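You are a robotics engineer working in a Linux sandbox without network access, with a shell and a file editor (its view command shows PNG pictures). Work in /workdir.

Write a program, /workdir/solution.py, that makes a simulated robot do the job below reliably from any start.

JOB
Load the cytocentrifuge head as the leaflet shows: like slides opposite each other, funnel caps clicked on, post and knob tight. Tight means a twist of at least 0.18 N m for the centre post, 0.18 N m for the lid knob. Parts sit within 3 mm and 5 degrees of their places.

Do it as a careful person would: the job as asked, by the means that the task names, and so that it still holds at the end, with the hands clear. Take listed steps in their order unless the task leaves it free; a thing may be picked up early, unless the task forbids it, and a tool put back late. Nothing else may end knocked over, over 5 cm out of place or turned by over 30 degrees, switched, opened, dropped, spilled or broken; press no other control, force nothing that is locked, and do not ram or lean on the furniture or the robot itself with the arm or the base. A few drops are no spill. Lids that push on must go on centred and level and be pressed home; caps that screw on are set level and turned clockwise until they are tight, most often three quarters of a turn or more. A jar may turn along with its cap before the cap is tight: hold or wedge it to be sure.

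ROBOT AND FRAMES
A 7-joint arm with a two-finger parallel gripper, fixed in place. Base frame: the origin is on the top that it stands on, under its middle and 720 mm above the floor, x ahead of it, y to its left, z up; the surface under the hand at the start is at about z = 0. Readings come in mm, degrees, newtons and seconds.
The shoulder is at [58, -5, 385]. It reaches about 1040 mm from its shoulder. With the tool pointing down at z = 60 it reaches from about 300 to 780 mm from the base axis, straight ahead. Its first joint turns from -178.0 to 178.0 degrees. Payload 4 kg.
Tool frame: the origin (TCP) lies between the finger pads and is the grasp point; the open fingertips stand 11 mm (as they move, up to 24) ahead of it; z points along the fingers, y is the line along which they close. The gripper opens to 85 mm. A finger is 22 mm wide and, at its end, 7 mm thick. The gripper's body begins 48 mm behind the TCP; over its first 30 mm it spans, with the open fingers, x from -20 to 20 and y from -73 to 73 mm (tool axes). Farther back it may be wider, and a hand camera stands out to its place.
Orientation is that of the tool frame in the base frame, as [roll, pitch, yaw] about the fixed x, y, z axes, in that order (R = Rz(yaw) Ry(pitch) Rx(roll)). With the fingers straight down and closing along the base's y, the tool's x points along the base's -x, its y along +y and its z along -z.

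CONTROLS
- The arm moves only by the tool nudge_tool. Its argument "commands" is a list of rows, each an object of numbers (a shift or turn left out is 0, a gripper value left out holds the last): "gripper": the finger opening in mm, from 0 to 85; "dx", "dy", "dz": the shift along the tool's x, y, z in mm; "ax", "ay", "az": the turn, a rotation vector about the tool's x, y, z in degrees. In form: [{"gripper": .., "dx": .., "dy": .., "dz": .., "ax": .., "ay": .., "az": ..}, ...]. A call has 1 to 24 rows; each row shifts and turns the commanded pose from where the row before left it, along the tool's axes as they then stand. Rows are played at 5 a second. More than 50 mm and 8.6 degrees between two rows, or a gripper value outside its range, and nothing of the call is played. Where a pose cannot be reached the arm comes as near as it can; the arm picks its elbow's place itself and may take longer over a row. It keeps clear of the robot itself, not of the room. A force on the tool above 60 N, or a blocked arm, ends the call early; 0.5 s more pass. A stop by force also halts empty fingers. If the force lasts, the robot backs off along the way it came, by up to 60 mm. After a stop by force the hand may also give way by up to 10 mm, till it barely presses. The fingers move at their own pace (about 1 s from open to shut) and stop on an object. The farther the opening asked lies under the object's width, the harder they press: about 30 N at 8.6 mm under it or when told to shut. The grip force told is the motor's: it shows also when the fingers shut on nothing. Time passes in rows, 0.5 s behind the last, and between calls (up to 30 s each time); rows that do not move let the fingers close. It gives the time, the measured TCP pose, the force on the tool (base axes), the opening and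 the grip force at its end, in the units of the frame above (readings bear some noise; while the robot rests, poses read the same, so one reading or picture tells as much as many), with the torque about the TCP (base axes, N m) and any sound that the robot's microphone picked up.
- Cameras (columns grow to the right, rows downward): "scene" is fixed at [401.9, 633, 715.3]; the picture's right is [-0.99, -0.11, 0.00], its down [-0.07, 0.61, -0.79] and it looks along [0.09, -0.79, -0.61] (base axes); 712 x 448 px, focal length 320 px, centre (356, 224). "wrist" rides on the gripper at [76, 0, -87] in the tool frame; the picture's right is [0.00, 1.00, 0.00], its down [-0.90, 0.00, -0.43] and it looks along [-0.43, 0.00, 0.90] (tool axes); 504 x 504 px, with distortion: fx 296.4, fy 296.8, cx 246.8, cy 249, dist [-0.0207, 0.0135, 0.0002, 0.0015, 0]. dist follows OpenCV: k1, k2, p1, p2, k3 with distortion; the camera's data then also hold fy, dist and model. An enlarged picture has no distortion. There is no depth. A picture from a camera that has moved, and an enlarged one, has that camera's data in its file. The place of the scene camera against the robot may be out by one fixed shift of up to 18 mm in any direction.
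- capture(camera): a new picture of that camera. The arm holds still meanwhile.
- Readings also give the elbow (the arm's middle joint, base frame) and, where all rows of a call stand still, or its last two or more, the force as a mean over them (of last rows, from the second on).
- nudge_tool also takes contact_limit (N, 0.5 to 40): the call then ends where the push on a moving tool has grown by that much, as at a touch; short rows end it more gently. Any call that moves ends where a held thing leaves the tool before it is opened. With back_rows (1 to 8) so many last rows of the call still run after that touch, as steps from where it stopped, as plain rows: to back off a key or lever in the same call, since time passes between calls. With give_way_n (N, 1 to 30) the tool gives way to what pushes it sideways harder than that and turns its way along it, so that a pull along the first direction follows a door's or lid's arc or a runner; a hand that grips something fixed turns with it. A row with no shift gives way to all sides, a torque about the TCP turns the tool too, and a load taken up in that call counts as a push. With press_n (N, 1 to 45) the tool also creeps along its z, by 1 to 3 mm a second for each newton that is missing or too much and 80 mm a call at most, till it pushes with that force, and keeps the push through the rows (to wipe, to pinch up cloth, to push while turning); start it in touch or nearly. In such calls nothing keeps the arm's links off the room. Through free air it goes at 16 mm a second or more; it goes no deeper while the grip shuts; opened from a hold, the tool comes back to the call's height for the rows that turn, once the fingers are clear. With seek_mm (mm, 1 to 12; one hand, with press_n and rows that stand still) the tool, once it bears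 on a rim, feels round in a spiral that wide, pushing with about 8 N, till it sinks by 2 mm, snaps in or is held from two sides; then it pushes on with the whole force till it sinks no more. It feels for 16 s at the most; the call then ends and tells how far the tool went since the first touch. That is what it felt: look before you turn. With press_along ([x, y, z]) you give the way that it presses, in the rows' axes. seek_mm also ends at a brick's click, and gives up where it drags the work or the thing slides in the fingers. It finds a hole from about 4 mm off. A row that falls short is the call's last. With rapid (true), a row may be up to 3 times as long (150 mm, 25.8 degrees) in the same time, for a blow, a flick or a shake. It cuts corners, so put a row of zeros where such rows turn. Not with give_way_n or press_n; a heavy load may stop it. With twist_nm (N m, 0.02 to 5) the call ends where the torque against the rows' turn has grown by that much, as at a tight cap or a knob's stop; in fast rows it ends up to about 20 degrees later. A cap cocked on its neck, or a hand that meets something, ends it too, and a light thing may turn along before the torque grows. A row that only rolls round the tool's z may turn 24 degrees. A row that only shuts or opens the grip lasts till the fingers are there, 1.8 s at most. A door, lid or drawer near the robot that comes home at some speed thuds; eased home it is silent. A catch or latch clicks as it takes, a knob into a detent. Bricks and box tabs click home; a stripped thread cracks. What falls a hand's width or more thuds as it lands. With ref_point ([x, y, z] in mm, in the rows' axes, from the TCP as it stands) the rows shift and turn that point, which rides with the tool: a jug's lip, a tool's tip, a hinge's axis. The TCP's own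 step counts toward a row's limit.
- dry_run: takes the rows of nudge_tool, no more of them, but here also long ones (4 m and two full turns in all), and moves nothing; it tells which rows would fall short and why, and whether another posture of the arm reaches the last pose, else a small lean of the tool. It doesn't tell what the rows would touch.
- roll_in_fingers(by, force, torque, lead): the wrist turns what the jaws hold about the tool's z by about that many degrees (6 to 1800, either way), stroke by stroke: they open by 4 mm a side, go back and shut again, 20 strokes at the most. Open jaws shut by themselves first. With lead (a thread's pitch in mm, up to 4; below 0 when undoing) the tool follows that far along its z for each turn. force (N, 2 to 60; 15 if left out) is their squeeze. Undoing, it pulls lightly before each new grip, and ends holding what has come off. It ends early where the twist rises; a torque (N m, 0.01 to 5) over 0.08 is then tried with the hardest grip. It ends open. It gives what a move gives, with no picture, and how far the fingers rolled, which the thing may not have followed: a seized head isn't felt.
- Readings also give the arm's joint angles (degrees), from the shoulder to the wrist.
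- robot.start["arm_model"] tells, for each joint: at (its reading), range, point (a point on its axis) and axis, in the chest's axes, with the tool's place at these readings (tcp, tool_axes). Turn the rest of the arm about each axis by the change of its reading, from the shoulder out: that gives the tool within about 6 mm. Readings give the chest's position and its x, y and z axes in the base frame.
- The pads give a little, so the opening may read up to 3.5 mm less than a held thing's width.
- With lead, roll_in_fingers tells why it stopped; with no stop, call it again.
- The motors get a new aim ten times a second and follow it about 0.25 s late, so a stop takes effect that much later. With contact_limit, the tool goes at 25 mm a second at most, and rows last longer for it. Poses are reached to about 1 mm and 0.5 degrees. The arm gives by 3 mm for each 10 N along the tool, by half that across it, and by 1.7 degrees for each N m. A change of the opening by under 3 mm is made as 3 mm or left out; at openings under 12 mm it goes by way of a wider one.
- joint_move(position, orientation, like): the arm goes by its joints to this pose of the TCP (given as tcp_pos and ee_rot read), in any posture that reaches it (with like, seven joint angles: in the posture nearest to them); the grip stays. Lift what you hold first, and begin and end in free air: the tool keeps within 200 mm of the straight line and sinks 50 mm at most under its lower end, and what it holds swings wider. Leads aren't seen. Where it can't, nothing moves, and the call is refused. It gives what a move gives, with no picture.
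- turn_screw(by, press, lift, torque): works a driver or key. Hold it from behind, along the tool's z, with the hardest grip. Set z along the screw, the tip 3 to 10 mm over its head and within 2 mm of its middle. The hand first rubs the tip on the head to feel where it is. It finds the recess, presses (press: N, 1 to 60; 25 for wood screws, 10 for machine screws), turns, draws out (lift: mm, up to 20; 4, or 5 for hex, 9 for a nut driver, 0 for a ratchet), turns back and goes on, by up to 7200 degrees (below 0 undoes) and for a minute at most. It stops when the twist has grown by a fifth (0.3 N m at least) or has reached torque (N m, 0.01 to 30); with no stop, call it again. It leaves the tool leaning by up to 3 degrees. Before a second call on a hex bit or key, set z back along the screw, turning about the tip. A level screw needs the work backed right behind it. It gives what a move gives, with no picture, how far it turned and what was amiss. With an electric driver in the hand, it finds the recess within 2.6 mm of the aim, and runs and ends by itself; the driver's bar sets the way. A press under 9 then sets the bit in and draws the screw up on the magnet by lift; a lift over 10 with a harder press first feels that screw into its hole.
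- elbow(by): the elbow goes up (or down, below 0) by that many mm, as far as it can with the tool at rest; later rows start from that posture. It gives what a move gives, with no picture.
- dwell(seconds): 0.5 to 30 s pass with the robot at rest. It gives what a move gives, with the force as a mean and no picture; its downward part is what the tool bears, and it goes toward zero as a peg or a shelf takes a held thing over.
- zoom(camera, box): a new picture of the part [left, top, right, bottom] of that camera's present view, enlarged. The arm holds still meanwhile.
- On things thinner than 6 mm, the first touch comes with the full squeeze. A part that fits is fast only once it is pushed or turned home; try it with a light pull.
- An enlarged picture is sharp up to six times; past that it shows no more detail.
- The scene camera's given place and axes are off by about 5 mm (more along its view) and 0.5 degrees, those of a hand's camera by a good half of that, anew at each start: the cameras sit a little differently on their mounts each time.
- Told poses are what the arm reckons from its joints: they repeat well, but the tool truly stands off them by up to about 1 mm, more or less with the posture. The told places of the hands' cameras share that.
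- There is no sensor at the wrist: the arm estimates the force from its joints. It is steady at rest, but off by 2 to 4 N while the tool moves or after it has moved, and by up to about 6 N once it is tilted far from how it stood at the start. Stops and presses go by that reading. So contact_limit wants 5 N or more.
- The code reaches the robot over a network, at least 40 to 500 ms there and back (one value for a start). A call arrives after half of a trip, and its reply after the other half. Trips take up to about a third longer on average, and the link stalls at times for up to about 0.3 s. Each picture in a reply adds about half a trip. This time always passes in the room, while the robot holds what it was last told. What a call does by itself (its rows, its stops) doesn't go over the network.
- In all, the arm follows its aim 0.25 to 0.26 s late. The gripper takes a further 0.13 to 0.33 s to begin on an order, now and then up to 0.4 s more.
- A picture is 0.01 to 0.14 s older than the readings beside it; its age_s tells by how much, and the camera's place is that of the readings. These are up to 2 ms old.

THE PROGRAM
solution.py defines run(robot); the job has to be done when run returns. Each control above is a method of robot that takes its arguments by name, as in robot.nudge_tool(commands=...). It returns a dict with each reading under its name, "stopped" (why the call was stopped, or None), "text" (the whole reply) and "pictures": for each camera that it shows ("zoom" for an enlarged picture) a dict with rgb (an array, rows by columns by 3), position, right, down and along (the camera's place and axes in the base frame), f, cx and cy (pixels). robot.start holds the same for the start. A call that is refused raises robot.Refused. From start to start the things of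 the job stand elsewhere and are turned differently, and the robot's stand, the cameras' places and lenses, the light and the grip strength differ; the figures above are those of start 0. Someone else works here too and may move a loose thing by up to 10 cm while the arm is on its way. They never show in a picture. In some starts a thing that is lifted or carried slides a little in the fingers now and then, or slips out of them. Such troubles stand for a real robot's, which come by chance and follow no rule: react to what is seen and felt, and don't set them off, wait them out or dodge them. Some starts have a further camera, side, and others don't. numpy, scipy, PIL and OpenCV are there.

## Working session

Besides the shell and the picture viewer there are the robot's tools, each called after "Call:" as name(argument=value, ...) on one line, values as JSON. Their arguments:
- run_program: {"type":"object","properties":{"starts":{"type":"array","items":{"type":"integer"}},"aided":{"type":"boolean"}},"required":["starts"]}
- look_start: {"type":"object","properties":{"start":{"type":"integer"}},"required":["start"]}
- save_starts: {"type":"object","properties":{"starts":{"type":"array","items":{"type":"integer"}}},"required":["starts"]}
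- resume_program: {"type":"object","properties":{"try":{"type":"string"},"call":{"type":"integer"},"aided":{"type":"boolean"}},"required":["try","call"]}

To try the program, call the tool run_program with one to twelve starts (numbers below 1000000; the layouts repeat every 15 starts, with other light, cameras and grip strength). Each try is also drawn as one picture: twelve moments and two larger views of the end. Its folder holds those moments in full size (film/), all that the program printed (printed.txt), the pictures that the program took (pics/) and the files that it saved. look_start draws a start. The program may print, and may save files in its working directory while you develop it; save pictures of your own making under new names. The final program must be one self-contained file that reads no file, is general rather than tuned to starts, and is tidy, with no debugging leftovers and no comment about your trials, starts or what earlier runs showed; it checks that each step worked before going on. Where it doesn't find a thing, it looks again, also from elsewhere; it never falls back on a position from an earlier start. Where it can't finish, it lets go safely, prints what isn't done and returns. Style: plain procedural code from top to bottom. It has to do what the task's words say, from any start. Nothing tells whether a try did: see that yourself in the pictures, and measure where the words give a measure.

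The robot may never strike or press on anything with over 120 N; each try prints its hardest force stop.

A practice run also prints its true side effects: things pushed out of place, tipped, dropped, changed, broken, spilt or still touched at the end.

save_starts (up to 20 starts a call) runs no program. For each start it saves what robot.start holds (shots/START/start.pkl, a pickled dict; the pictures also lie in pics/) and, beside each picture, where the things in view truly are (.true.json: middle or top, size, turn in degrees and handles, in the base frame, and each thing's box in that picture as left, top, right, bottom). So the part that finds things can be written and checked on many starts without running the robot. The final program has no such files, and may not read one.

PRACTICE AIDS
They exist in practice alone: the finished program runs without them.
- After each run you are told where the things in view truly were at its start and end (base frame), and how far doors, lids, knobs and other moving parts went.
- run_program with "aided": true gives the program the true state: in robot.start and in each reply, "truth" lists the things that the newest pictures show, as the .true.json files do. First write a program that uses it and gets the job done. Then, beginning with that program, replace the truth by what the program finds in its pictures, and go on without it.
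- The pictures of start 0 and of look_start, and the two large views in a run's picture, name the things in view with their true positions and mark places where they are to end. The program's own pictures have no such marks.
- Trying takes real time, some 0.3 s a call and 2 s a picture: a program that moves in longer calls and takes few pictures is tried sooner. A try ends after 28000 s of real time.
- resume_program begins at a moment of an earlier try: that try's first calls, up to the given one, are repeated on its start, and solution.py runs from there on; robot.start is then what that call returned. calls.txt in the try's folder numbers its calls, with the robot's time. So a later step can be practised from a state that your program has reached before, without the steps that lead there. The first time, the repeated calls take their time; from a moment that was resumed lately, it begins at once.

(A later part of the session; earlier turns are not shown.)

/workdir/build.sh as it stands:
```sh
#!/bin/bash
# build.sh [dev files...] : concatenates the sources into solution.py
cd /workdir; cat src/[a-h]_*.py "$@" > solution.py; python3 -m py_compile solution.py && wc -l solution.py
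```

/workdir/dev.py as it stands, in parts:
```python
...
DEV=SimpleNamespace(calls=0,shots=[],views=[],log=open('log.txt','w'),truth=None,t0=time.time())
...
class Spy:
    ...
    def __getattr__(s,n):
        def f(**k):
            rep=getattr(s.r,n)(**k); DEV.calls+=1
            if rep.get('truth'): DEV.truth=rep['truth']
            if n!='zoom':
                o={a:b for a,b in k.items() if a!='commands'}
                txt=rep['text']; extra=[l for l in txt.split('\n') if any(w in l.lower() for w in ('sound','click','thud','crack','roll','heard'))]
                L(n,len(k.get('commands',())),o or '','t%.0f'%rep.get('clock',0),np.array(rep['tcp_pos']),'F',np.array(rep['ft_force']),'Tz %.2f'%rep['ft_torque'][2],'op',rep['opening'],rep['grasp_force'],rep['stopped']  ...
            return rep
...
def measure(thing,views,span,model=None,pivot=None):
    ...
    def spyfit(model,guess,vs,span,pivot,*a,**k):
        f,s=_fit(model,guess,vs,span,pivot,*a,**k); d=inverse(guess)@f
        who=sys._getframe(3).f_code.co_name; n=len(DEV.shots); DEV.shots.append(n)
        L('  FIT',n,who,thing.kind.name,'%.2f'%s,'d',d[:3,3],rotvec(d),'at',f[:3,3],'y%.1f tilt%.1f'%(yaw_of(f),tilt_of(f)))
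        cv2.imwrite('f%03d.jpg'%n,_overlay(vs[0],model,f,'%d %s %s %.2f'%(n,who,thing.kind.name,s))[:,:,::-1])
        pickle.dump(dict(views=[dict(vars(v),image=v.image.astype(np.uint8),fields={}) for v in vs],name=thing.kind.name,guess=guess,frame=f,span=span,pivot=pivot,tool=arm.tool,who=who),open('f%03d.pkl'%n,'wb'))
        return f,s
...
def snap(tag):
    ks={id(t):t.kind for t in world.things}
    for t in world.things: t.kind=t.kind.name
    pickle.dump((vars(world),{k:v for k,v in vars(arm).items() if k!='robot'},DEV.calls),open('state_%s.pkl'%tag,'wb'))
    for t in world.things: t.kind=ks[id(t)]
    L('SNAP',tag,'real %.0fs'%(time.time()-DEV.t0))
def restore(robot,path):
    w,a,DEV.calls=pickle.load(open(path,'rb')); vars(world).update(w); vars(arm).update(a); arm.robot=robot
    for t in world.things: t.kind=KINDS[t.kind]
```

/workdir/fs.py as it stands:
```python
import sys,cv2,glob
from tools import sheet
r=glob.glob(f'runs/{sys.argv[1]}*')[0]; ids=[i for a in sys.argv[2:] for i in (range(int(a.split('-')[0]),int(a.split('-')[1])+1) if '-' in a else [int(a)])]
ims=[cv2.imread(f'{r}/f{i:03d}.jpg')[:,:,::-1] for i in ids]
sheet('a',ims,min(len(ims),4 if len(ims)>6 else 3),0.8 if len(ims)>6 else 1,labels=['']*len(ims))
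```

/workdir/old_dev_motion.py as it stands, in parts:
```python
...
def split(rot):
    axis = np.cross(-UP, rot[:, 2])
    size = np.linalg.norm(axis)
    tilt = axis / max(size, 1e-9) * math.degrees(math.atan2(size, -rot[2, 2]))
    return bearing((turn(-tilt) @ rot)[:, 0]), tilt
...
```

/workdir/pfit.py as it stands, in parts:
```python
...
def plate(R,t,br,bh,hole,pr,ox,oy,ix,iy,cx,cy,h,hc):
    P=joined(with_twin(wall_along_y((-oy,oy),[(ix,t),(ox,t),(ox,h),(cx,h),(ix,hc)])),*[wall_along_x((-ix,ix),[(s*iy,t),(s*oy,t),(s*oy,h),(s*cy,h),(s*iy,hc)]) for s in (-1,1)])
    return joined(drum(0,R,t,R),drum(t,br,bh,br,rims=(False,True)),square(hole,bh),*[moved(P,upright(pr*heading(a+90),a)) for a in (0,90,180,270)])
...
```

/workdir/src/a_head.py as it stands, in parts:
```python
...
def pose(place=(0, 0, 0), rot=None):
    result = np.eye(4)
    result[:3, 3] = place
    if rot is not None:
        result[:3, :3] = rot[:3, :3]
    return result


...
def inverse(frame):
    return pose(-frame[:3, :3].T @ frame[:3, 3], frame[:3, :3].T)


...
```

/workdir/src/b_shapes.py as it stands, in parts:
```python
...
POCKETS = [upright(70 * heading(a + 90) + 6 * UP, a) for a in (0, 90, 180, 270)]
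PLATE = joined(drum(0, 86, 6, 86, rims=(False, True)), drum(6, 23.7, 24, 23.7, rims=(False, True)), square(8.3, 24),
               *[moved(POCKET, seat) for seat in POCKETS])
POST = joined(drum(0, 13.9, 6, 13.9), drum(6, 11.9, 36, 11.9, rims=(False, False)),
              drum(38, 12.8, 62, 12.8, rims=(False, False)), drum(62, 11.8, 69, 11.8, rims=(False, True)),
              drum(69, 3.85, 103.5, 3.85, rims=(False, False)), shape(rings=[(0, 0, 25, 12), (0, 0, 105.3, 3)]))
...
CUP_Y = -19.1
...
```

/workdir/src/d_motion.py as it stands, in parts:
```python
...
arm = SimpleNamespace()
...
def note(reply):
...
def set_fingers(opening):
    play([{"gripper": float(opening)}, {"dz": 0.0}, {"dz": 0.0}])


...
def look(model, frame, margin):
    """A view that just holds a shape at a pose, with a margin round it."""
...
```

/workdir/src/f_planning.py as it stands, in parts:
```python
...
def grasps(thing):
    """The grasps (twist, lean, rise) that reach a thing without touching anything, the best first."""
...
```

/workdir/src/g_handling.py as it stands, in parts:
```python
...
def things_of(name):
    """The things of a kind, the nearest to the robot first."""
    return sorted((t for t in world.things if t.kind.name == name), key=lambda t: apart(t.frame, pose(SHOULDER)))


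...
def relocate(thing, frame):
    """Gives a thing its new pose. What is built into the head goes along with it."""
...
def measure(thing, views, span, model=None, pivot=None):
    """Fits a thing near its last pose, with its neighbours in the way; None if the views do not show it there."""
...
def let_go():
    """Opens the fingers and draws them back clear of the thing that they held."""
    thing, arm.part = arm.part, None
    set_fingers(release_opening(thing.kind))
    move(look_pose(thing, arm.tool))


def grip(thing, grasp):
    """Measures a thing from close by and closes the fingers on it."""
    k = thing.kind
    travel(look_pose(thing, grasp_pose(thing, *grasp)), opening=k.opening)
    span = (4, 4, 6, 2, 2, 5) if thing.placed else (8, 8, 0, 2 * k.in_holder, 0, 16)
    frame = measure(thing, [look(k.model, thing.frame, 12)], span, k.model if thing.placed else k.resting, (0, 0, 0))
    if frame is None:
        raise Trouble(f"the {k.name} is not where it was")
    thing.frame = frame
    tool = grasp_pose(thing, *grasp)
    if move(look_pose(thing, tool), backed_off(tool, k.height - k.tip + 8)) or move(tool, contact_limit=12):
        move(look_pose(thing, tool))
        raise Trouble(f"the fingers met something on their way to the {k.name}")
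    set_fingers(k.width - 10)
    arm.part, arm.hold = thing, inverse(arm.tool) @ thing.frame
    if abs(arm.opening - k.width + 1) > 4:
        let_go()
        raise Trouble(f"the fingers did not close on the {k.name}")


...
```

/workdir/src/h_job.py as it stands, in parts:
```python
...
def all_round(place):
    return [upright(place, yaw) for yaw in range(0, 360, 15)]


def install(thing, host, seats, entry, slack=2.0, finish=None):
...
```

View /workdir/v/a.png

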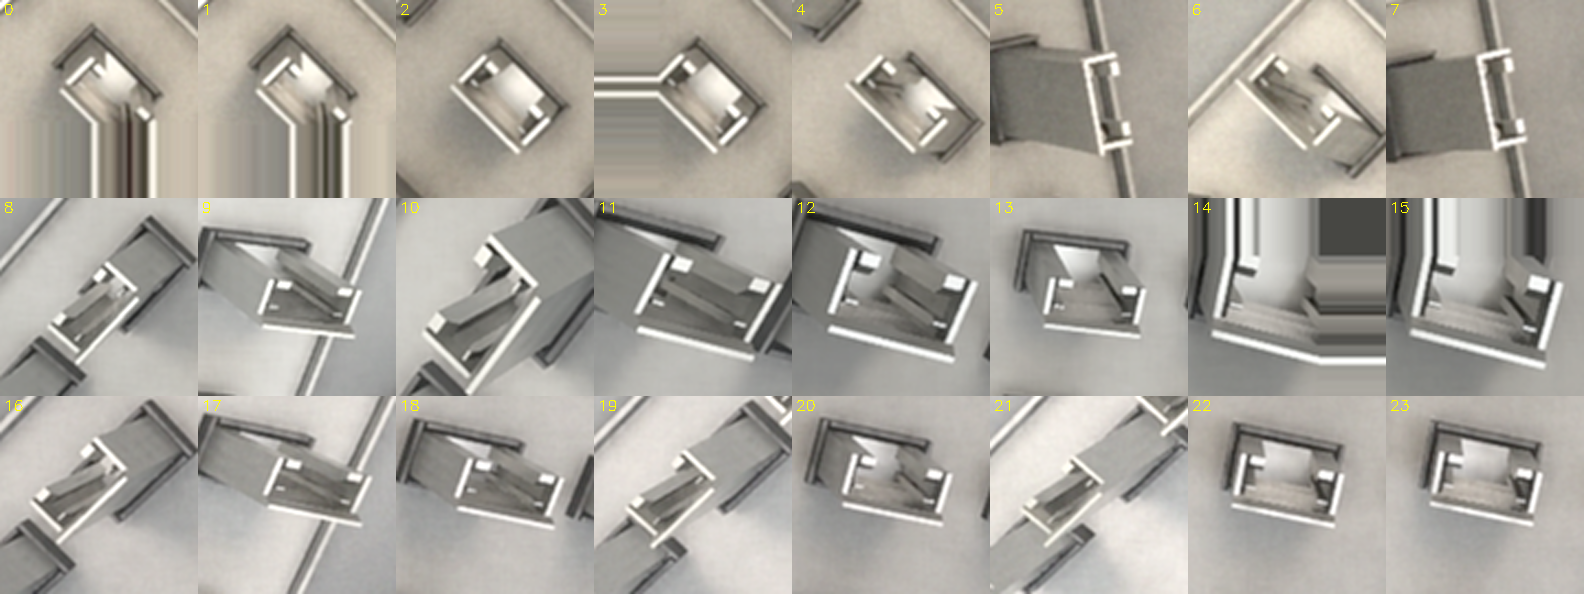

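```bash
cd /workdir && python3 fs.py 009 4-15
```

```text
(no output)
```

View /workdir/v/a.png

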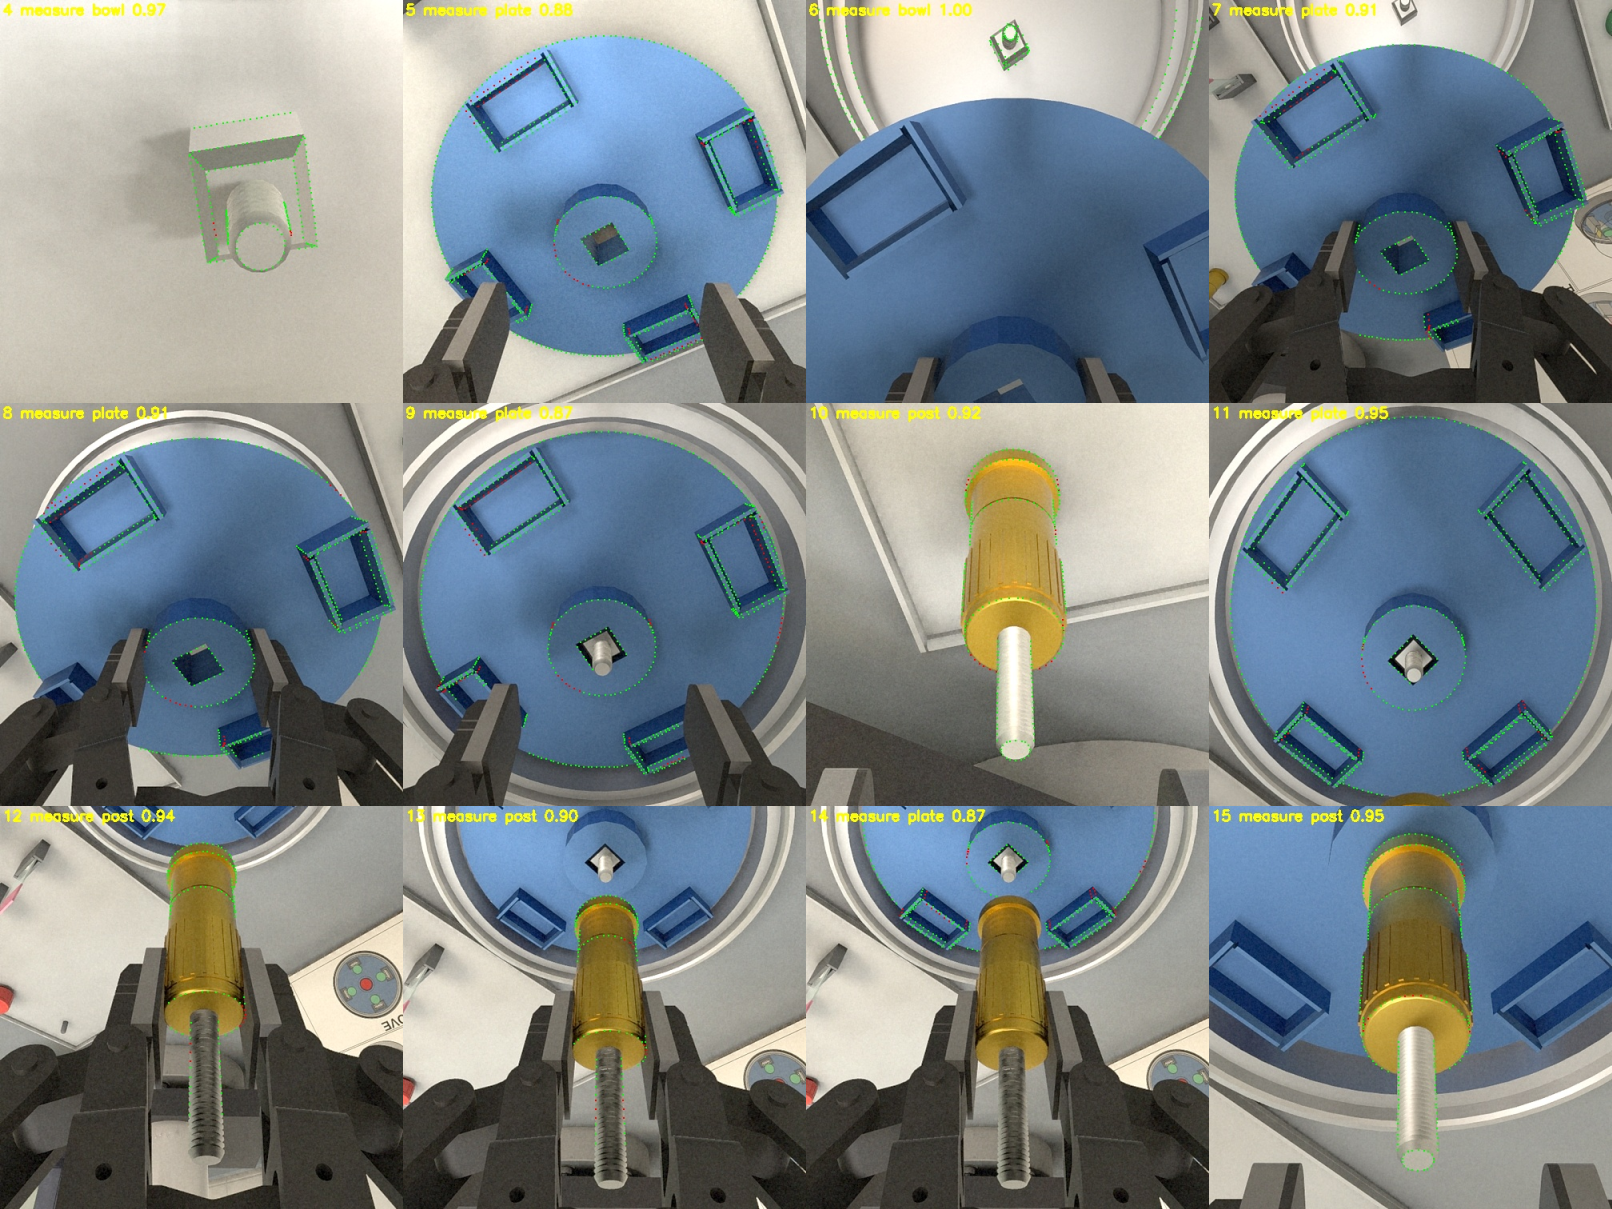

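```bash
cd /workdir && python3 - <<'E'
s=open('dev.py').read()
s=s.replace("sys._getframe(3)","sys._getframe(4)").replace("'t%.0f'%rep.get('clock',0),","'t%.0f/%.0f'%(rep.get('clock',0),time.time()-DEV.t0),").replace("rep['stopped'] or ''","(rep['stopped'] or '')[:70]")
open('dev.py','w').write(s)
s=open('src/g_handling.py').read()
s=s.replace("set_fingers(k.width - 10)","set_fingers(0)")
open('src/g_handling.py','w').write(s)
E
cat > x2.py <<'E'
def run(robot):
    robot=Spy(robot); restore(robot,'/workdir/runs/009_start0/state_post.pkl')
    try:
        post=things_of('post')[0]
        g=next(grasps(post)); print(g)
        grip(post,g); arm.part=None
        r=note(robot.roll_in_fingers(by=1800,force=30,torque=0.3,lead=1.25)); print(r['text']); print(r.keys())
        arm.aim,arm.aim_known=arm.tool,False
        arm.part=post; arm.hold=inverse(arm.tool)@post.frame; let_go()
        print(measure(post,[look(POST,post.frame,8)],(3,3,5,2,2,0)))
        p=things_of('plate')[0]
        print(measure(p,[look(PLATE,p.frame,8)],(3,3,0,0,0,40)))
        snap('tight')
    except Exception: traceback.print_exc(file=sys.stdout)
E
./build.sh dev.py x2.py
```

```text
1127 solution.py
```

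Call:
resume_program(try="009_start0", call=74)

```text
start 0: the program ran to its end; ended at 237 s after 10 calls; force stops 0; side effects: none; picture: runs/010_start0/film.png
truly, at the start (base frame, mm): rotor bowl middle [550.0, -19.0, 26.0], turned 136.0 degrees; carrier plate middle [312.0, 75.0, 16.0], turned 135.0 degrees; slide clip middle [489.0, 166.0, 33.0], turned 135.0 degrees; cell slide middle [445.0, 123.0, 42.0], turned 135.0 degrees; sample funnel middle [899.0, -206.0, 37.0], turned 139.0 degrees; slide clip middle [440.0, 216.0, 33.0], turned 135.0 degrees; cell slide middle [347.0, 222.0, 42.0], turned 135.0 degrees; sample funnel middle [846.0, -160.0, 37.0], turned 139.0 degrees; slide clip middle [391.0, 266.0, 33.0], turned 135.0 degrees; cell slide middle [396.0, 172.0, 42.0], turned 135.0 degrees; sample funnel middle [793.0, -114.0, 37.0], turned 139.0 degrees; slide clip middle [342.0, 315.0, 33.0], turned 135.0 degrees; cell slide middle [298.0, 272.0, 42.0], turned 135.0 degrees; sample funnel middle [740.0, -68.0, 37.0], turned 139.0 degrees; rotor lid middle [729.0, -302.0, 52.0], turned 139.0 degrees; funnel cap middle [677.0, -125.0, 10.0], turned 139.0 degrees
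truly, at the end (base frame, mm): rotor bowl middle [550.0, -19.0, 26.0], turned 136.0 degrees; carrier plate middle [551.0, -19.0, 24.0], turned 137.0 degrees; slide clip middle [489.0, 166.0, 33.0], turned 135.0 degrees; cell slide middle [445.0, 123.0, 42.0], turned 135.0 degrees; sample funnel middle [899.0, -206.0, 37.0], turned 139.0 degrees; slide clip middle [440.0, 216.0, 33.0], turned 135.0 degrees; cell slide middle [347.0, 222.0, 42.0], turned 135.0 degrees; sample funnel middle [846.0, -160.0, 37.0], turned 139.0 degrees; slide clip middle [391.0, 266.0, 33.0], turned 135.0 degrees; cell slide middle [396.0, 172.0, 42.0], turned 135.0 degrees; sample funnel middle [793.0, -114.0, 37.0], turned 139.0 degrees; slide clip middle [342.0, 315.0, 33.0], turned 135.0 degrees; cell slide middle [298.0, 272.0, 42.0], turned 135.0 degrees; sample funnel middle [740.0, -68.0, 37.0], turned 139.0 degrees; rotor lid middle [729.0, -302.0, 52.0], turned 139.0 degrees; funnel cap middle [677.0, -125.0, 10.0], turned 139.0 degrees
(30, 0, 0)
clock: 233.4
tcp_pos: [550.1, -18.9, 105.7]
ee_rot: [179.8, 0.6, 152.2]
ft_force: [1.2, 0.2, 1.1]
mean force: [1.11, 0.15, 1.04]
ft_torque: [-0.16, 0.16, 0.25]
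opening: 35.2
grasp_force: 0.1
joint angles: [25.9, 55.1, 46.9, 99.3, -52.0, 49.3, -162.8]
elbow: [376.1, 145.0, 622.0]
chest position: [-0.1, 0.0, 384.6]
chest axes: [[1.0, 0.0, 0.0], [0.0, 1.0, 0.0], [0.0, 0.0, 1.0]]
fingers rolled: 930.0
strokes: 6
dict_keys(['stopped', 'text', 'clock', 'tcp_pos', 'ee_rot', 'ft_force', 'mean force', 'ft_torque', 'opening', 'grasp_force', 'joint angles', 'elbow', 'chest position', 'chest axes', 'fingers rolled', 'strokes', 'pictures'])
[[  0.9   0.5  -0.  550.4]
 [ -0.5   0.9  -0.  -18.1]
 [  0.    0.    1.   37.3]
 [  0.    0.    0.    1. ]]
[[  0.7  -0.7   0.  550.9]
 [  0.7   0.7   0.  -18. ]
 [  0.    0.    1.   12. ]
 [  0.    0.    0.    1. ]]
```

```bash
cd /workdir && cut -c1-260 runs/010_start0/log.txt; ls runs/010_start0; cat runs/010_start0/calls.txt | tail; python3 fs.py 010 0-2
```

```text
75 nudge_tool 6  t160/213 [549.8 -18.9 198.7] F [ 0.4  0.4 -1. ] Tz 0.29 op 45.5 0.1 
76   FIT 0 grip post 0.91 d [ 0.3 -0.3  0.8] [-0.1  0.2 -0. ] at [550.2 -18.8  40.4] y-28.2 tilt0.2
77 nudge_tool 4  t162/217 [549.8 -19.2 177. ] F [1.1 0.  0.1] Tz 0.25 op 45.5 0.1 
78 nudge_tool 4 {'contact_limit': 12} t166/221 [550.  -18.8 108.4] F [0.4 0.2 0.4] Tz 0.35 op 45.5 0.0 
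79 nudge_tool 3  t168/225 [550.1 -18.9 108.7] F [ 0.6 -0.3  0.5] Tz 0.34 op 23.2 29.9 
80 roll_in_fingers 0 {'by': 1800, 'force': 30, 'torque': 0.3, 'lead': 1.25} t233/350 [550.1 -18.9 105.7] F [1.2 0.2 1.1] Tz 0.25 op 35.2 0.1  fingers rolled: 930.0
81 nudge_tool 3  t235/352 [550.1 -18.9 105.7] F [1.4 0.3 1. ] Tz 0.25 op 35.2 0.1 
82 nudge_tool 5  t236/354 [549.1 -18.4 196.2] F [ 0.5  0.8 -0.4] Tz 0.19 op 35.2 0.1 
83   FIT 1 run post 0.95 d [-0.2  0.7 -3.1] [ 0.3 -0.3 -0. ] at [550.4 -18.1  37.3] y-28.2 tilt0.2
84   FIT 2 run plate 0.92 d [ 0.9 -0.3  0. ] [0. 0. 0.] at [550.9 -18.   12. ] y46.8 tilt0.0
84 SNAP tight real 358s
calls.txt
f000.jpg
f000.pkl
f001.jpg
f001.pkl
f002.jpg
f002.pkl
film
film.png
log.txt
pics
printed.txt
solution.py
state_tight.pkl
75 160.1 s nudge_tool
76 160.3 s zoom
77 162.3 s nudge_tool
78 166.0 s nudge_tool
79 167.9 s nudge_tool
80 233.4 s roll_in_fingers
81 234.6 s nudge_tool
82 236.2 s nudge_tool
83 236.2 s zoom
84 236.9 s zoom
```

View /workdir/v/a.png

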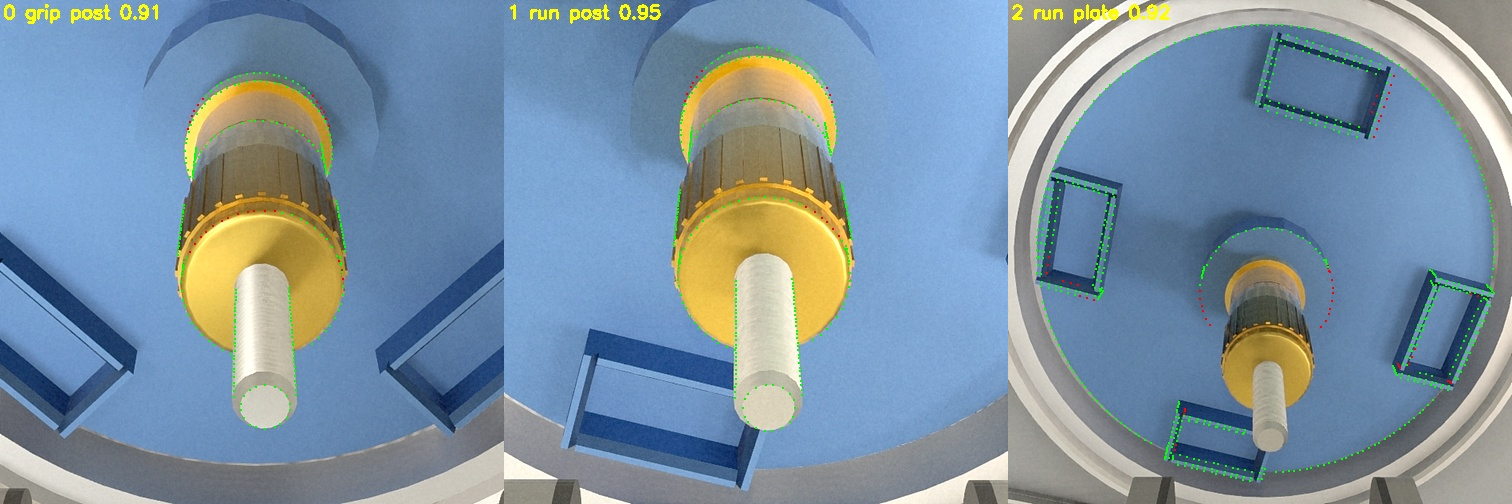

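```bash
cd /workdir && cat > x2.py <<'E'
def run(robot):
    robot=Spy(robot); restore(robot,'/workdir/runs/010_start0/state_tight.pkl')
    try:
        post=things_of('post')[0]; plate=things_of('plate')[0]
        g=next(grasps(post))
        grip(post,g); arm.part=None
        for i in range(3):
            r=note(robot.roll_in_fingers(by=1800,force=30,torque=0.3,lead=1.25)); print(r['stopped'],r['fingers rolled'],r['strokes'])
            if r['stopped']: print(r['text']); break
        arm.aim,arm.aim_known=arm.tool,False
        arm.part=post; arm.hold=inverse(arm.tool)@post.frame; let_go()
        post.frame=measure(post,[look(POST,post.frame,8)],(3,3,5,2,2,0))
        relocate(plate,measure(plate,[look(PLATE,plate.frame,8)],(3,3,0,0,0,40)))
        snap('tight')
        clip=things_of('clip')[0]
        install(clip,plate,POCKETS[:1],12); snap('clip')
        install(things_of('slide')[0],clip,[pose((0,4,6))],52); snap('slide')
        f=things_of('funnel')[0]
        install(f,clip,[pose((0,-1.5,6))],46); snap('funnel')
    except Exception: traceback.print_exc(file=sys.stdout)
E
./build.sh dev.py x2.py
```

```text
1133 solution.py
```

Call:
resume_program(try="010_start0", call=84)

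```text
start 0: the program ran to its end; ended at 371 s after 64 calls; force stops 0; side effects: none; picture: runs/011_start0/film.png
truly, at the start (base frame, mm): rotor bowl middle [550.0, -19.0, 26.0], turned 136.0 degrees; carrier plate middle [312.0, 75.0, 16.0], turned 135.0 degrees; slide clip middle [489.0, 166.0, 33.0], turned 135.0 degrees; cell slide middle [445.0, 123.0, 42.0], turned 135.0 degrees; sample funnel middle [899.0, -206.0, 37.0], turned 139.0 degrees; slide clip middle [440.0, 216.0, 33.0], turned 135.0 degrees; cell slide middle [347.0, 222.0, 42.0], turned 135.0 degrees; sample funnel middle [846.0, -160.0, 37.0], turned 139.0 degrees; slide clip middle [391.0, 266.0, 33.0], turned 135.0 degrees; cell slide middle [396.0, 172.0, 42.0], turned 135.0 degrees; sample funnel middle [793.0, -114.0, 37.0], turned 139.0 degrees; slide clip middle [342.0, 315.0, 33.0], turned 135.0 degrees; cell slide middle [298.0, 272.0, 42.0], turned 135.0 degrees; sample funnel middle [740.0, -68.0, 37.0], turned 139.0 degrees; rotor lid middle [729.0, -302.0, 52.0], turned 139.0 degrees; funnel cap middle [677.0, -125.0, 10.0], turned 139.0 degrees
truly, at the end (base frame, mm): rotor bowl middle [550.0, -19.0, 26.0], turned 136.0 degrees; carrier plate middle [551.0, -19.0, 24.0], turned 137.0 degrees; slide clip middle [489.0, 166.0, 33.0], turned 135.0 degrees; cell slide middle [445.0, 123.0, 42.0], turned 135.0 degrees; sample funnel middle [899.0, -206.0, 37.0], turned 139.0 degrees; slide clip middle [440.0, 216.0, 33.0], turned 135.0 degrees; cell slide middle [347.0, 222.0, 42.0], turned 135.0 degrees; sample funnel middle [846.0, -160.0, 37.0], turned 139.0 degrees; slide clip middle [391.0, 266.0, 33.0], turned 135.0 degrees; cell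 slide middle [396.0, 172.0, 42.0], turned 135.0 degrees; sample funnel middle [793.0, -114.0, 37.0], turned 139.0 degrees; slide clip middle [499.0, 30.0, 47.0], turned 47.0 degrees; cell slide middle [497.0, 32.0, 62.0], turned 47.0 degrees; sample funnel middle [511.0, 19.0, 57.0], turned 47.0 degrees; rotor lid middle [729.0, -302.0, 52.0], turned 139.0 degrees; funnel cap middle [677.0, -125.0, 10.0], turned 139.0 degrees
the twist at the wrist rose to the torque asked for 172.0 3
clock: 269.5
tcp_pos: [550.6, -18.5, 105.4]
ee_rot: [-179.9, -0.3, -114.1]
ft_force: [-1.1, 0.7, 0.9]
mean force: [-1.15, 0.76, 0.94]
ft_torque: [0.13, -0.2, 0.33]
opening: 35.6
grasp_force: 0.1
joint angles: [16.3, 49.9, 29.5, 98.2, -34.4, 41.2, -83.1]
elbow: [373.0, 85.1, 653.1]
chest position: [-0.1, 0.0, 384.6]
chest axes: [[1.0, 0.0, 0.0], [0.0, 1.0, 0.0], [0.0, 0.0, 1.0]]
fingers rolled: 172.0
strokes: 3
stopped: the twist at the wrist rose to the torque asked for
clip in seat [-0.2 -0.5 -0.1] [-0. -0. -0.]
slide in seat [ 0.8 -0.8  0.6] [ 0.  -0.1 -0.2]
funnel in seat [0.3 1.  0.3] [ 1.2 -0.2  0.1]
```

```bash
cd /workdir && cut -c1-210 runs/011_start0/log.txt; python3 fs.py 011 9-20
```

```text
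85 nudge_tool 24  t243/180 [549.4 -19.  198.9] F [ 0.4  0.7 -0.3] Tz 0.23 op 45.3 0.1 
86 nudge_tool 7  t245/182 [549.2 -19.  198.5] F [0.4 1.9 1.1] Tz 0.17 op 45.3 0.1 
87   FIT 0 grip post 0.91 d [ 0.1  0.1 -3. ] [-0.  0. -0.] at [550.3 -18.7  37.4] y-28.2 tilt0.2
88 nudge_tool 4  t247/187 [550.1 -18.7 173.9] F [-0.5  0.1  0.1] Tz 0.35 op 45.3 0.0 
89 nudge_tool 4 {'contact_limit': 12} t250/193 [549.8 -18.7 105.7] F [-0.7  0.3  2.1] Tz 0.16 op 45.3 0.1 
90 nudge_tool 3  t252/198 [549.9 -18.9 105.9] F [-0.8  1.1  2.4] Tz 0.19 op 23.2 29.7 
91 roll_in_fingers 0 {'by': 1800, 'force': 30, 'torque': 0.3, 'lead': 1.25} t270/239 [550.6 -18.5 105.4] F [-1.1  0.7  0.9] Tz 0.33 op 35.6 0.1 the twist at the wrist rose to the torque asked for fingers rolled
92 nudge_tool 3  t271/240 [550.6 -18.5 105.4] F [-1.3  0.9  1. ] Tz 0.34 op 35.6 0.1 
93 nudge_tool 5  t272/243 [550.1 -17.5 195.7] F [-0.1  0.7 -0.1] Tz 0.13 op 35.6 0.0 
94   FIT 1 run post 0.93 d [-0.1 -0.4 -0.3] [ 0.4 -0.  -0. ] at [550.1 -19.   37.1] y-28.2 tilt0.3
95   FIT 2 run plate 0.91 d [ 0.3 -0.2  0. ] [ 0.  0. -0.] at [550.4 -18.4  12. ] y46.8 tilt0.0
95 SNAP tight real 247s
96 nudge_tool 24  t280/256 [342.1 315.7 115.8] F [0.4 1.5 1.9] Tz 0.23 op 52.9 0.0 
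97 nudge_tool 1  t281/256 [342.3 315.6 116.1] F [0.3 1.5 1.8] Tz 0.22 op 52.9 0.0 
98   FIT 3 grip clip 0.92 d [-0.2 -0.4  0. ] [0.1 0.  2. ] at [341.5 315.7   4. ] y134.6 tilt0.1
99 nudge_tool 4  t283/261 [341.9 315.5  92.5] F [-0.2 -0.1  1.6] Tz 0.12 op 52.9 0.0 
100 nudge_tool 3 {'contact_limit': 12} t285/264 [341.8 315.5  60.9] F [1.5 1.1 1.2] Tz 0.19 op 52.9 0.1 
101 nudge_tool 3  t287/269 [341.9 315.5  61.1] F [1.5 1.1 1.3] Tz 0.18 op 34.0 30.2 
102 nudge_tool 6  t289/272 [342.2 315.6  95.5] F [-0.3  1.2 -0.9] Tz 0.00 op 34.0 29.7 
103 nudge_tool 18  t293/280 [499.9  28.8 220.3] F [-0.3  1.3  1.8] Tz 0.25 op 34.0 29.7 
104   FIT 4 check_head plate 0.81 d [-0.1  0.3 -0.2] [0. 0. 0.] at [550.2 -18.3  11.8] y46.8 tilt0.0
105   FIT 5 measure_hold clip 0.76 d [-0.3  0.7  0.2] [ 0.3  0.1 -0. ] at [499.3  29.4 163.4] y46.8 tilt0.5
106 nudge_tool 7  t296/291 [499.   28.9 126.3] F [0.1 1.6 0.3] Tz 0.16 op 34.0 29.6 
107   FIT 6 measure_hold clip 0.82 d [-0.2 -0.3 -0.3] [-0.1  0.1 -0.1] at [499.2  29.2  69.1] y46.7 tilt0.2
107   FIT 7 insert plate 0.94 d [-0.2 -0.2  0. ] [0. 0. 0.] at [550.4 -18.7  12. ] y46.8 tilt0.0
108 nudge_tool 3  t299/298 [498.8  29.3  91. ] F [-0.1  1.6  0.9] Tz 0.31 op 34.0 29.9 
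109 nudge_tool 3  t300/300 [499.8  29.5  90.7] F [-0.3  1.2  0.6] Tz 0.32 op 34.0 29.5 
110 nudge_tool 3  t301/303 [499.9  29.5  90.8] F [-0.3  1.2  0.6] Tz 0.31 op 34.0 30.0 
111 nudge_tool 18 {'contact_limit': 9.0} t305/313 [499.5  29.   75. ] F [-0.1  1.6  2.5] Tz 0.24 op 34.0 29.2 stopped in row 16: the force on the tool changed by as much as was ask
112 nudge_tool 3  t306/316 [499.5  29.   75. ] F [0.1 1.7 2.2] Tz 0.25 op 43.2 0.1 
113 nudge_tool 4  t308/318 [499.8  28.9 130. ] F [0.5 0.  0. ] Tz 0.20 op 43.2 0.1 
114   FIT 8 install clip 0.92 d [-0.  -0.6  0.1] [-0.3 -0.2  0. ] at [499.6  28.8  17.9] y46.8 tilt0.0
114 SNAP clip real 320s
115 nudge_tool 18  t313/327 [296.3 273.  141.6] F [0.8 0.4 0.5] Tz 0.37 op 43.2 0.1 
116   FIT 9 grip slide 1.00 d [-0.5  1.   0. ] [ 1.1 -0.  -0.4] at [297.1 271.7   4. ] y134.6 tilt1.1
117 nudge_tool 4  t315/330 [297.7 272.2 110.6] F [-0.7  0.2  1. ] Tz 0.37 op 43.2 0.1 
118 nudge_tool 3 {'contact_limit': 12} t317/332 [297.7 272.4  87.9] F [0.8 0.4 1.3] Tz 0.25 op 43.2 0.0 
119 nudge_tool 3  t319/337 [297.6 272.3  87.9] F [0.6 0.4 1.8] Tz 0.26 op 26.0 29.5 
120 nudge_tool 6  t320/342 [297.9 272.3 123. ] F [-0.3  0.9 -0.7] Tz 0.08 op 26.0 29.5 
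121 nudge_tool 18  t324/354 [495.1  32.4 248.1] F [0.9 0.9 0.4] Tz 0.34 op 26.0 29.8 
122   FIT 10 check_head plate 0.84 d [-0.   0.4 -0.2] [ 0.  0. -0.] at [550.1 -18.4  11.8] y46.8 tilt0.0
123   FIT 11 measure_hold slide 0.87 d [-0.4 -0.1  2. ] [0.8 1.  0.3] at [495.5  31.  166.2] y46.9 tilt1.3
124 nudge_tool 6  t328/365 [493.8  32.7 197.5] F [0.  1.7 2. ] Tz 0.32 op 26.0 29.9 
125   FIT 12 measure_hold slide 0.86 d [-0.   0.5 -1.9] [-0.5 -0.4 -0.3] at [495.2  32.4 113.7] y46.7 tilt0.3
125   FIT 13 insert clip 0.94 d [-0.2 -0.4  0. ] [ 0.1  0.1 -0. ] at [499.5  28.9  18. ] y46.8 tilt0.1
126 nudge_tool 3  t330/370 [495.3  31.6 163.6] F [0.9 0.9 1.6] Tz 0.21 op 26.0 29.8 
127 nudge_tool 3  t331/372 [495.4  31.7 163.7] F [0.8 1.  1.4] Tz 0.18 op 26.0 30.0 
128 nudge_tool 3  t332/375 [496.7  32.  164. ] F [0.7 0.9 1.2] Tz 0.23 op 26.0 29.5 
129 nudge_tool 24 {'contact_limit': 9.0} t338/390 [496.8  31.9 107.5] F [-0.9  2.2  2.9] Tz 0.26 op 26.0 29.5 stopped in row 24: the force on the tool changed by as much as was ask
130 nudge_tool 3  t339/393 [496.8  31.9 107.5] F [-0.9  2.1  2.4] Tz 0.24 op 34.7 0.0 
131 nudge_tool 4  t341/395 [495.   32.2 162.2] F [ 0.9  0.3 -0.5] Tz 0.30 op 34.7 0.1 
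132   FIT 14 install slide 0.78 d [0.2 0.  0.9] [ 0.1 -0.   0. ] at [497.8  31.7  24.6] y46.7 tilt0.1
132 SNAP slide real 396s
133 nudge_tool 17  t345/404 [743.9 -63.4 134.3] F [ 0.3 -0.5  0.3] Tz 0.29 op 40.0 0.1 
134   FIT 15 grip funnel 0.98 d [-0.3 -0.6  0. ] [-0.3 -0.   1.1] at [731.3 -77.7   4. ] y138.9 tilt0.3
135 nudge_tool 4  t347/408 [743.9 -62.7 100.9] F [-0.3  1.1  0.7] Tz 0.17 op 40.0 0.2 
136 nudge_tool 3 {'contact_limit': 12} t349/410 [744.  -63.2  79.9] F [-0.5  0.7  1. ] Tz 0.23 op 40.0 0.1 
137 nudge_tool 3  t351/415 [744.  -63.2  80. ] F [-0.3  0.7  1.2] Tz 0.25 op 22.1 29.9 
138 nudge_tool 6  t353/419 [743.9 -63.2 114.8] F [0.  0.1 0.7] Tz 0.05 op 22.1 29.5 
139 nudge_tool 18  t357/425 [515.4  14.8 240.8] F [ 0.3 -0.4  0.3] Tz 0.09 op 22.1 29.7 
140   FIT 16 check_head plate 0.84 d [ 0.2  0.4 -0.3] [ 0.  0. -0.] at [550.3 -18.2  11.7] y46.8 tilt0.0
141   FIT 17 measure_hold funnel 0.89 d [-0.3  2.3 -0.4] [1.6 0.3 0.2] at [499.1  29.6 164.5] y47.0 tilt1.6
142 nudge_tool 6  t360/436 [515.2  14.3 186.4] F [-0.1  1.4  0.4] Tz 0.05 op 22.1 30.3 
143   FIT 18 measure_hold funnel 0.89 d [ 0.1 -2.5  1. ] [-1.3  0.3 -0.1] at [502.3  26.5 110.6] y46.8 tilt1.1
143   FIT 19 insert clip 0.91 d [ 0.7 -0.3  0. ] [-0.3  0.1  0. ] at [500.2  29.2  18. ] y46.8 tilt0.2
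144 nudge_tool 3  t363/441 [515.  15. 149.] F [0.1 1.7 1. ] Tz 0.21 op 22.1 29.8 
145 nudge_tool 24 {'contact_limit': 9.0} t368/457 [515.7  14.9  99. ] F [0.3 0.5 0.5] Tz 0.40 op 22.1 29.9 stopped in row 23: the force on the tool changed by as much as was ask
146 nudge_tool 3  t370/461 [515.5  15.1  99. ] F [-0.4  0.8 -0.1] Tz 0.15 op 30.8 0.1 
147 nudge_tool 4  t371/462 [515.   15.  154.4] F [-0.6  1.4  0.5] Tz 0.06 op 30.8 0.1 
148   FIT 20 install funnel 1.00 d [-0.4  1.7  0.8] [ 1.2 -0.1  0.1] at [500.7  29.1  24.3] y47.0 tilt1.0
148 SNAP funnel real 463s
```

View /workdir/v/a.png

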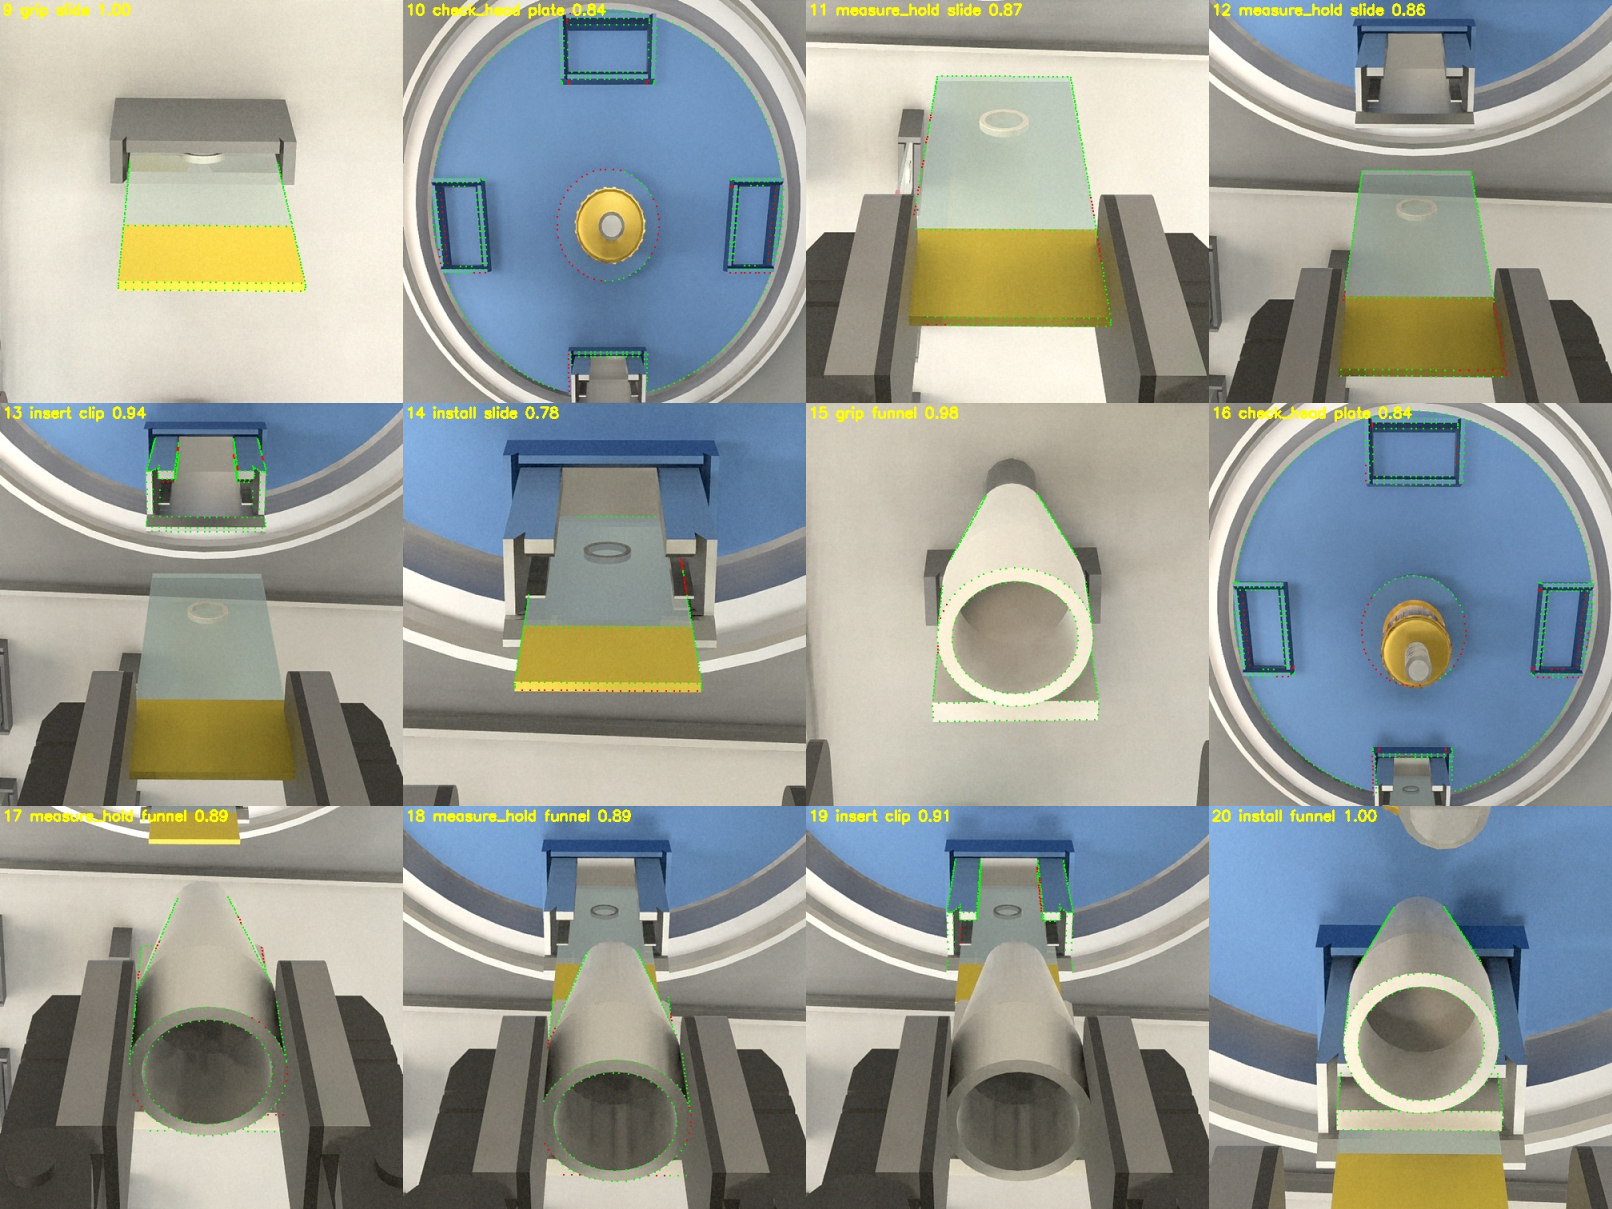

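```bash
cd /workdir && cat > x2.py <<'E'
def run(robot):
    robot=Spy(robot); restore(robot,'/workdir/runs/011_start0/state_funnel.pkl')
    try:
        f=[t for t in things_of('funnel') if t.placed][0]
        def press(seat):
            print('touch',arm.part.frame[2,3]-seat[2,3])
            for n in (10,18,26,34,42):
                r=note(robot.nudge_tool(commands=[{'dz':0.0}]*6,press_n=n)); print(n,arm.part.frame[2,3]-seat[2,3],[l for l in r['text'].split('\n') if not l.startswith(('clock','ee_','joint','elbow','chest','ft_t','mean','grasp'))], [k for k in r if 'sou' in k])
                if 'click' in r['text']: break
            arm.aim,arm.aim_known=arm.tool,False
        install(things_of('cap')[0],f,all_round((0,CUP_Y,57)),9,8,press); snap('cap')
    except Exception: traceback.print_exc(file=sys.stdout)
E
./build.sh dev.py x2.py
```

```text
1125 solution.py
```

Call:
resume_program(try="011_start0", call=148)

```text
start 0: the program ran to its end; ended at 407 s after 22 calls; force stops 0; side effects: none; picture: runs/012_start0/film.png
truly, at the start (base frame, mm): rotor bowl middle [550.0, -19.0, 26.0], turned 136.0 degrees; carrier plate middle [312.0, 75.0, 16.0], turned 135.0 degrees; slide clip middle [489.0, 166.0, 33.0], turned 135.0 degrees; cell slide middle [445.0, 123.0, 42.0], turned 135.0 degrees; sample funnel middle [899.0, -206.0, 37.0], turned 139.0 degrees; slide clip middle [440.0, 216.0, 33.0], turned 135.0 degrees; cell slide middle [347.0, 222.0, 42.0], turned 135.0 degrees; sample funnel middle [846.0, -160.0, 37.0], turned 139.0 degrees; slide clip middle [391.0, 266.0, 33.0], turned 135.0 degrees; cell slide middle [396.0, 172.0, 42.0], turned 135.0 degrees; sample funnel middle [793.0, -114.0, 37.0], turned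 139.0 degrees; slide clip middle [342.0, 315.0, 33.0], turned 135.0 degrees; cell slide middle [298.0, 272.0, 42.0], turned 135.0 degrees; sample funnel middle [740.0, -68.0, 37.0], turned 139.0 degrees; rotor lid middle [729.0, -302.0, 52.0], turned 139.0 degrees; funnel cap middle [677.0, -125.0, 10.0], turned 139.0 degrees
truly, at the end (base frame, mm): rotor bowl middle [550.0, -19.0, 26.0], turned 136.0 degrees; carrier plate middle [551.0, -19.0, 24.0], turned 137.0 degrees; slide clip middle [489.0, 166.0, 33.0], turned 135.0 degrees; cell slide middle [445.0, 123.0, 42.0], turned 135.0 degrees; sample funnel middle [899.0, -206.0, 37.0], turned 139.0 degrees; slide clip middle [440.0, 216.0, 33.0], turned 135.0 degrees; cell slide middle [347.0, 222.0, 42.0], turned 135.0 degrees; sample funnel middle [846.0, -160.0, 37.0], turned 139.0 degrees; slide clip middle [391.0, 266.0, 33.0], turned 135.0 degrees; cell slide middle [396.0, 172.0, 42.0], turned 135.0 degrees; sample funnel middle [793.0, -114.0, 37.0], turned 139.0 degrees; slide clip middle [500.0, 29.0, 47.0], turned 47.0 degrees; cell slide middle [497.0, 32.0, 62.0], turned 47.0 degrees; sample funnel middle [512.0, 19.0, 57.0], turned 47.0 degrees; rotor lid middle [729.0, -302.0, 52.0], turned 139.0 degrees; funnel cap middle [677.0, -125.0, 10.0], turned 139.0 degrees
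touch 1.0284032984696978
10 -0.5639919843526116 ['tcp_pos: [516.7, 15.1, 104.9]', 'ft_force: [0.0, 0.0, 8.9]', 'opening: 26.9'] []
18 -3.1528573406133376 ['tcp_pos: [519.0, 12.8, 102.3]', 'ft_force: [-0.1, -2.5, 17.8]', 'opening: 26.9'] []
26 -6.5410417190178265 ['tcp_pos: [521.5, 10.2, 98.9]', 'ft_force: [0.6, -4.8, 24.7]', 'opening: 26.5', 'heard: snap'] []
34 -10.113240295079265 ['tcp_pos: [524.4, 7.8, 95.3]', 'ft_force: [1.6, -8.7, 31.9]', 'opening: 26.5'] []
42 -28.8306562207744 ['tcp_pos: [524.7, 8.7, 76.6]', 'ft_force: [0.0, -6.4, 29.7]', 'opening: 26.0'] []
Traceback (most recent call last):
  File "solution.py", line 1124, in run
    install(things_of('cap')[0],f,all_round((0,CUP_Y,57)),9,8,press); snap('cap')
    ~~~~~~~^^^^^^^^^^^^^^^^^^^^^^^^^^^^^^^^^^^^^^^^^^^^^^^^^^^^^^^^^
  File "solution.py", line 1056, in install
    raise Trouble(f"the {thing.kind.name} is not seen in its seat")
<run_path>.Trouble: the cap is not seen in its seat
```

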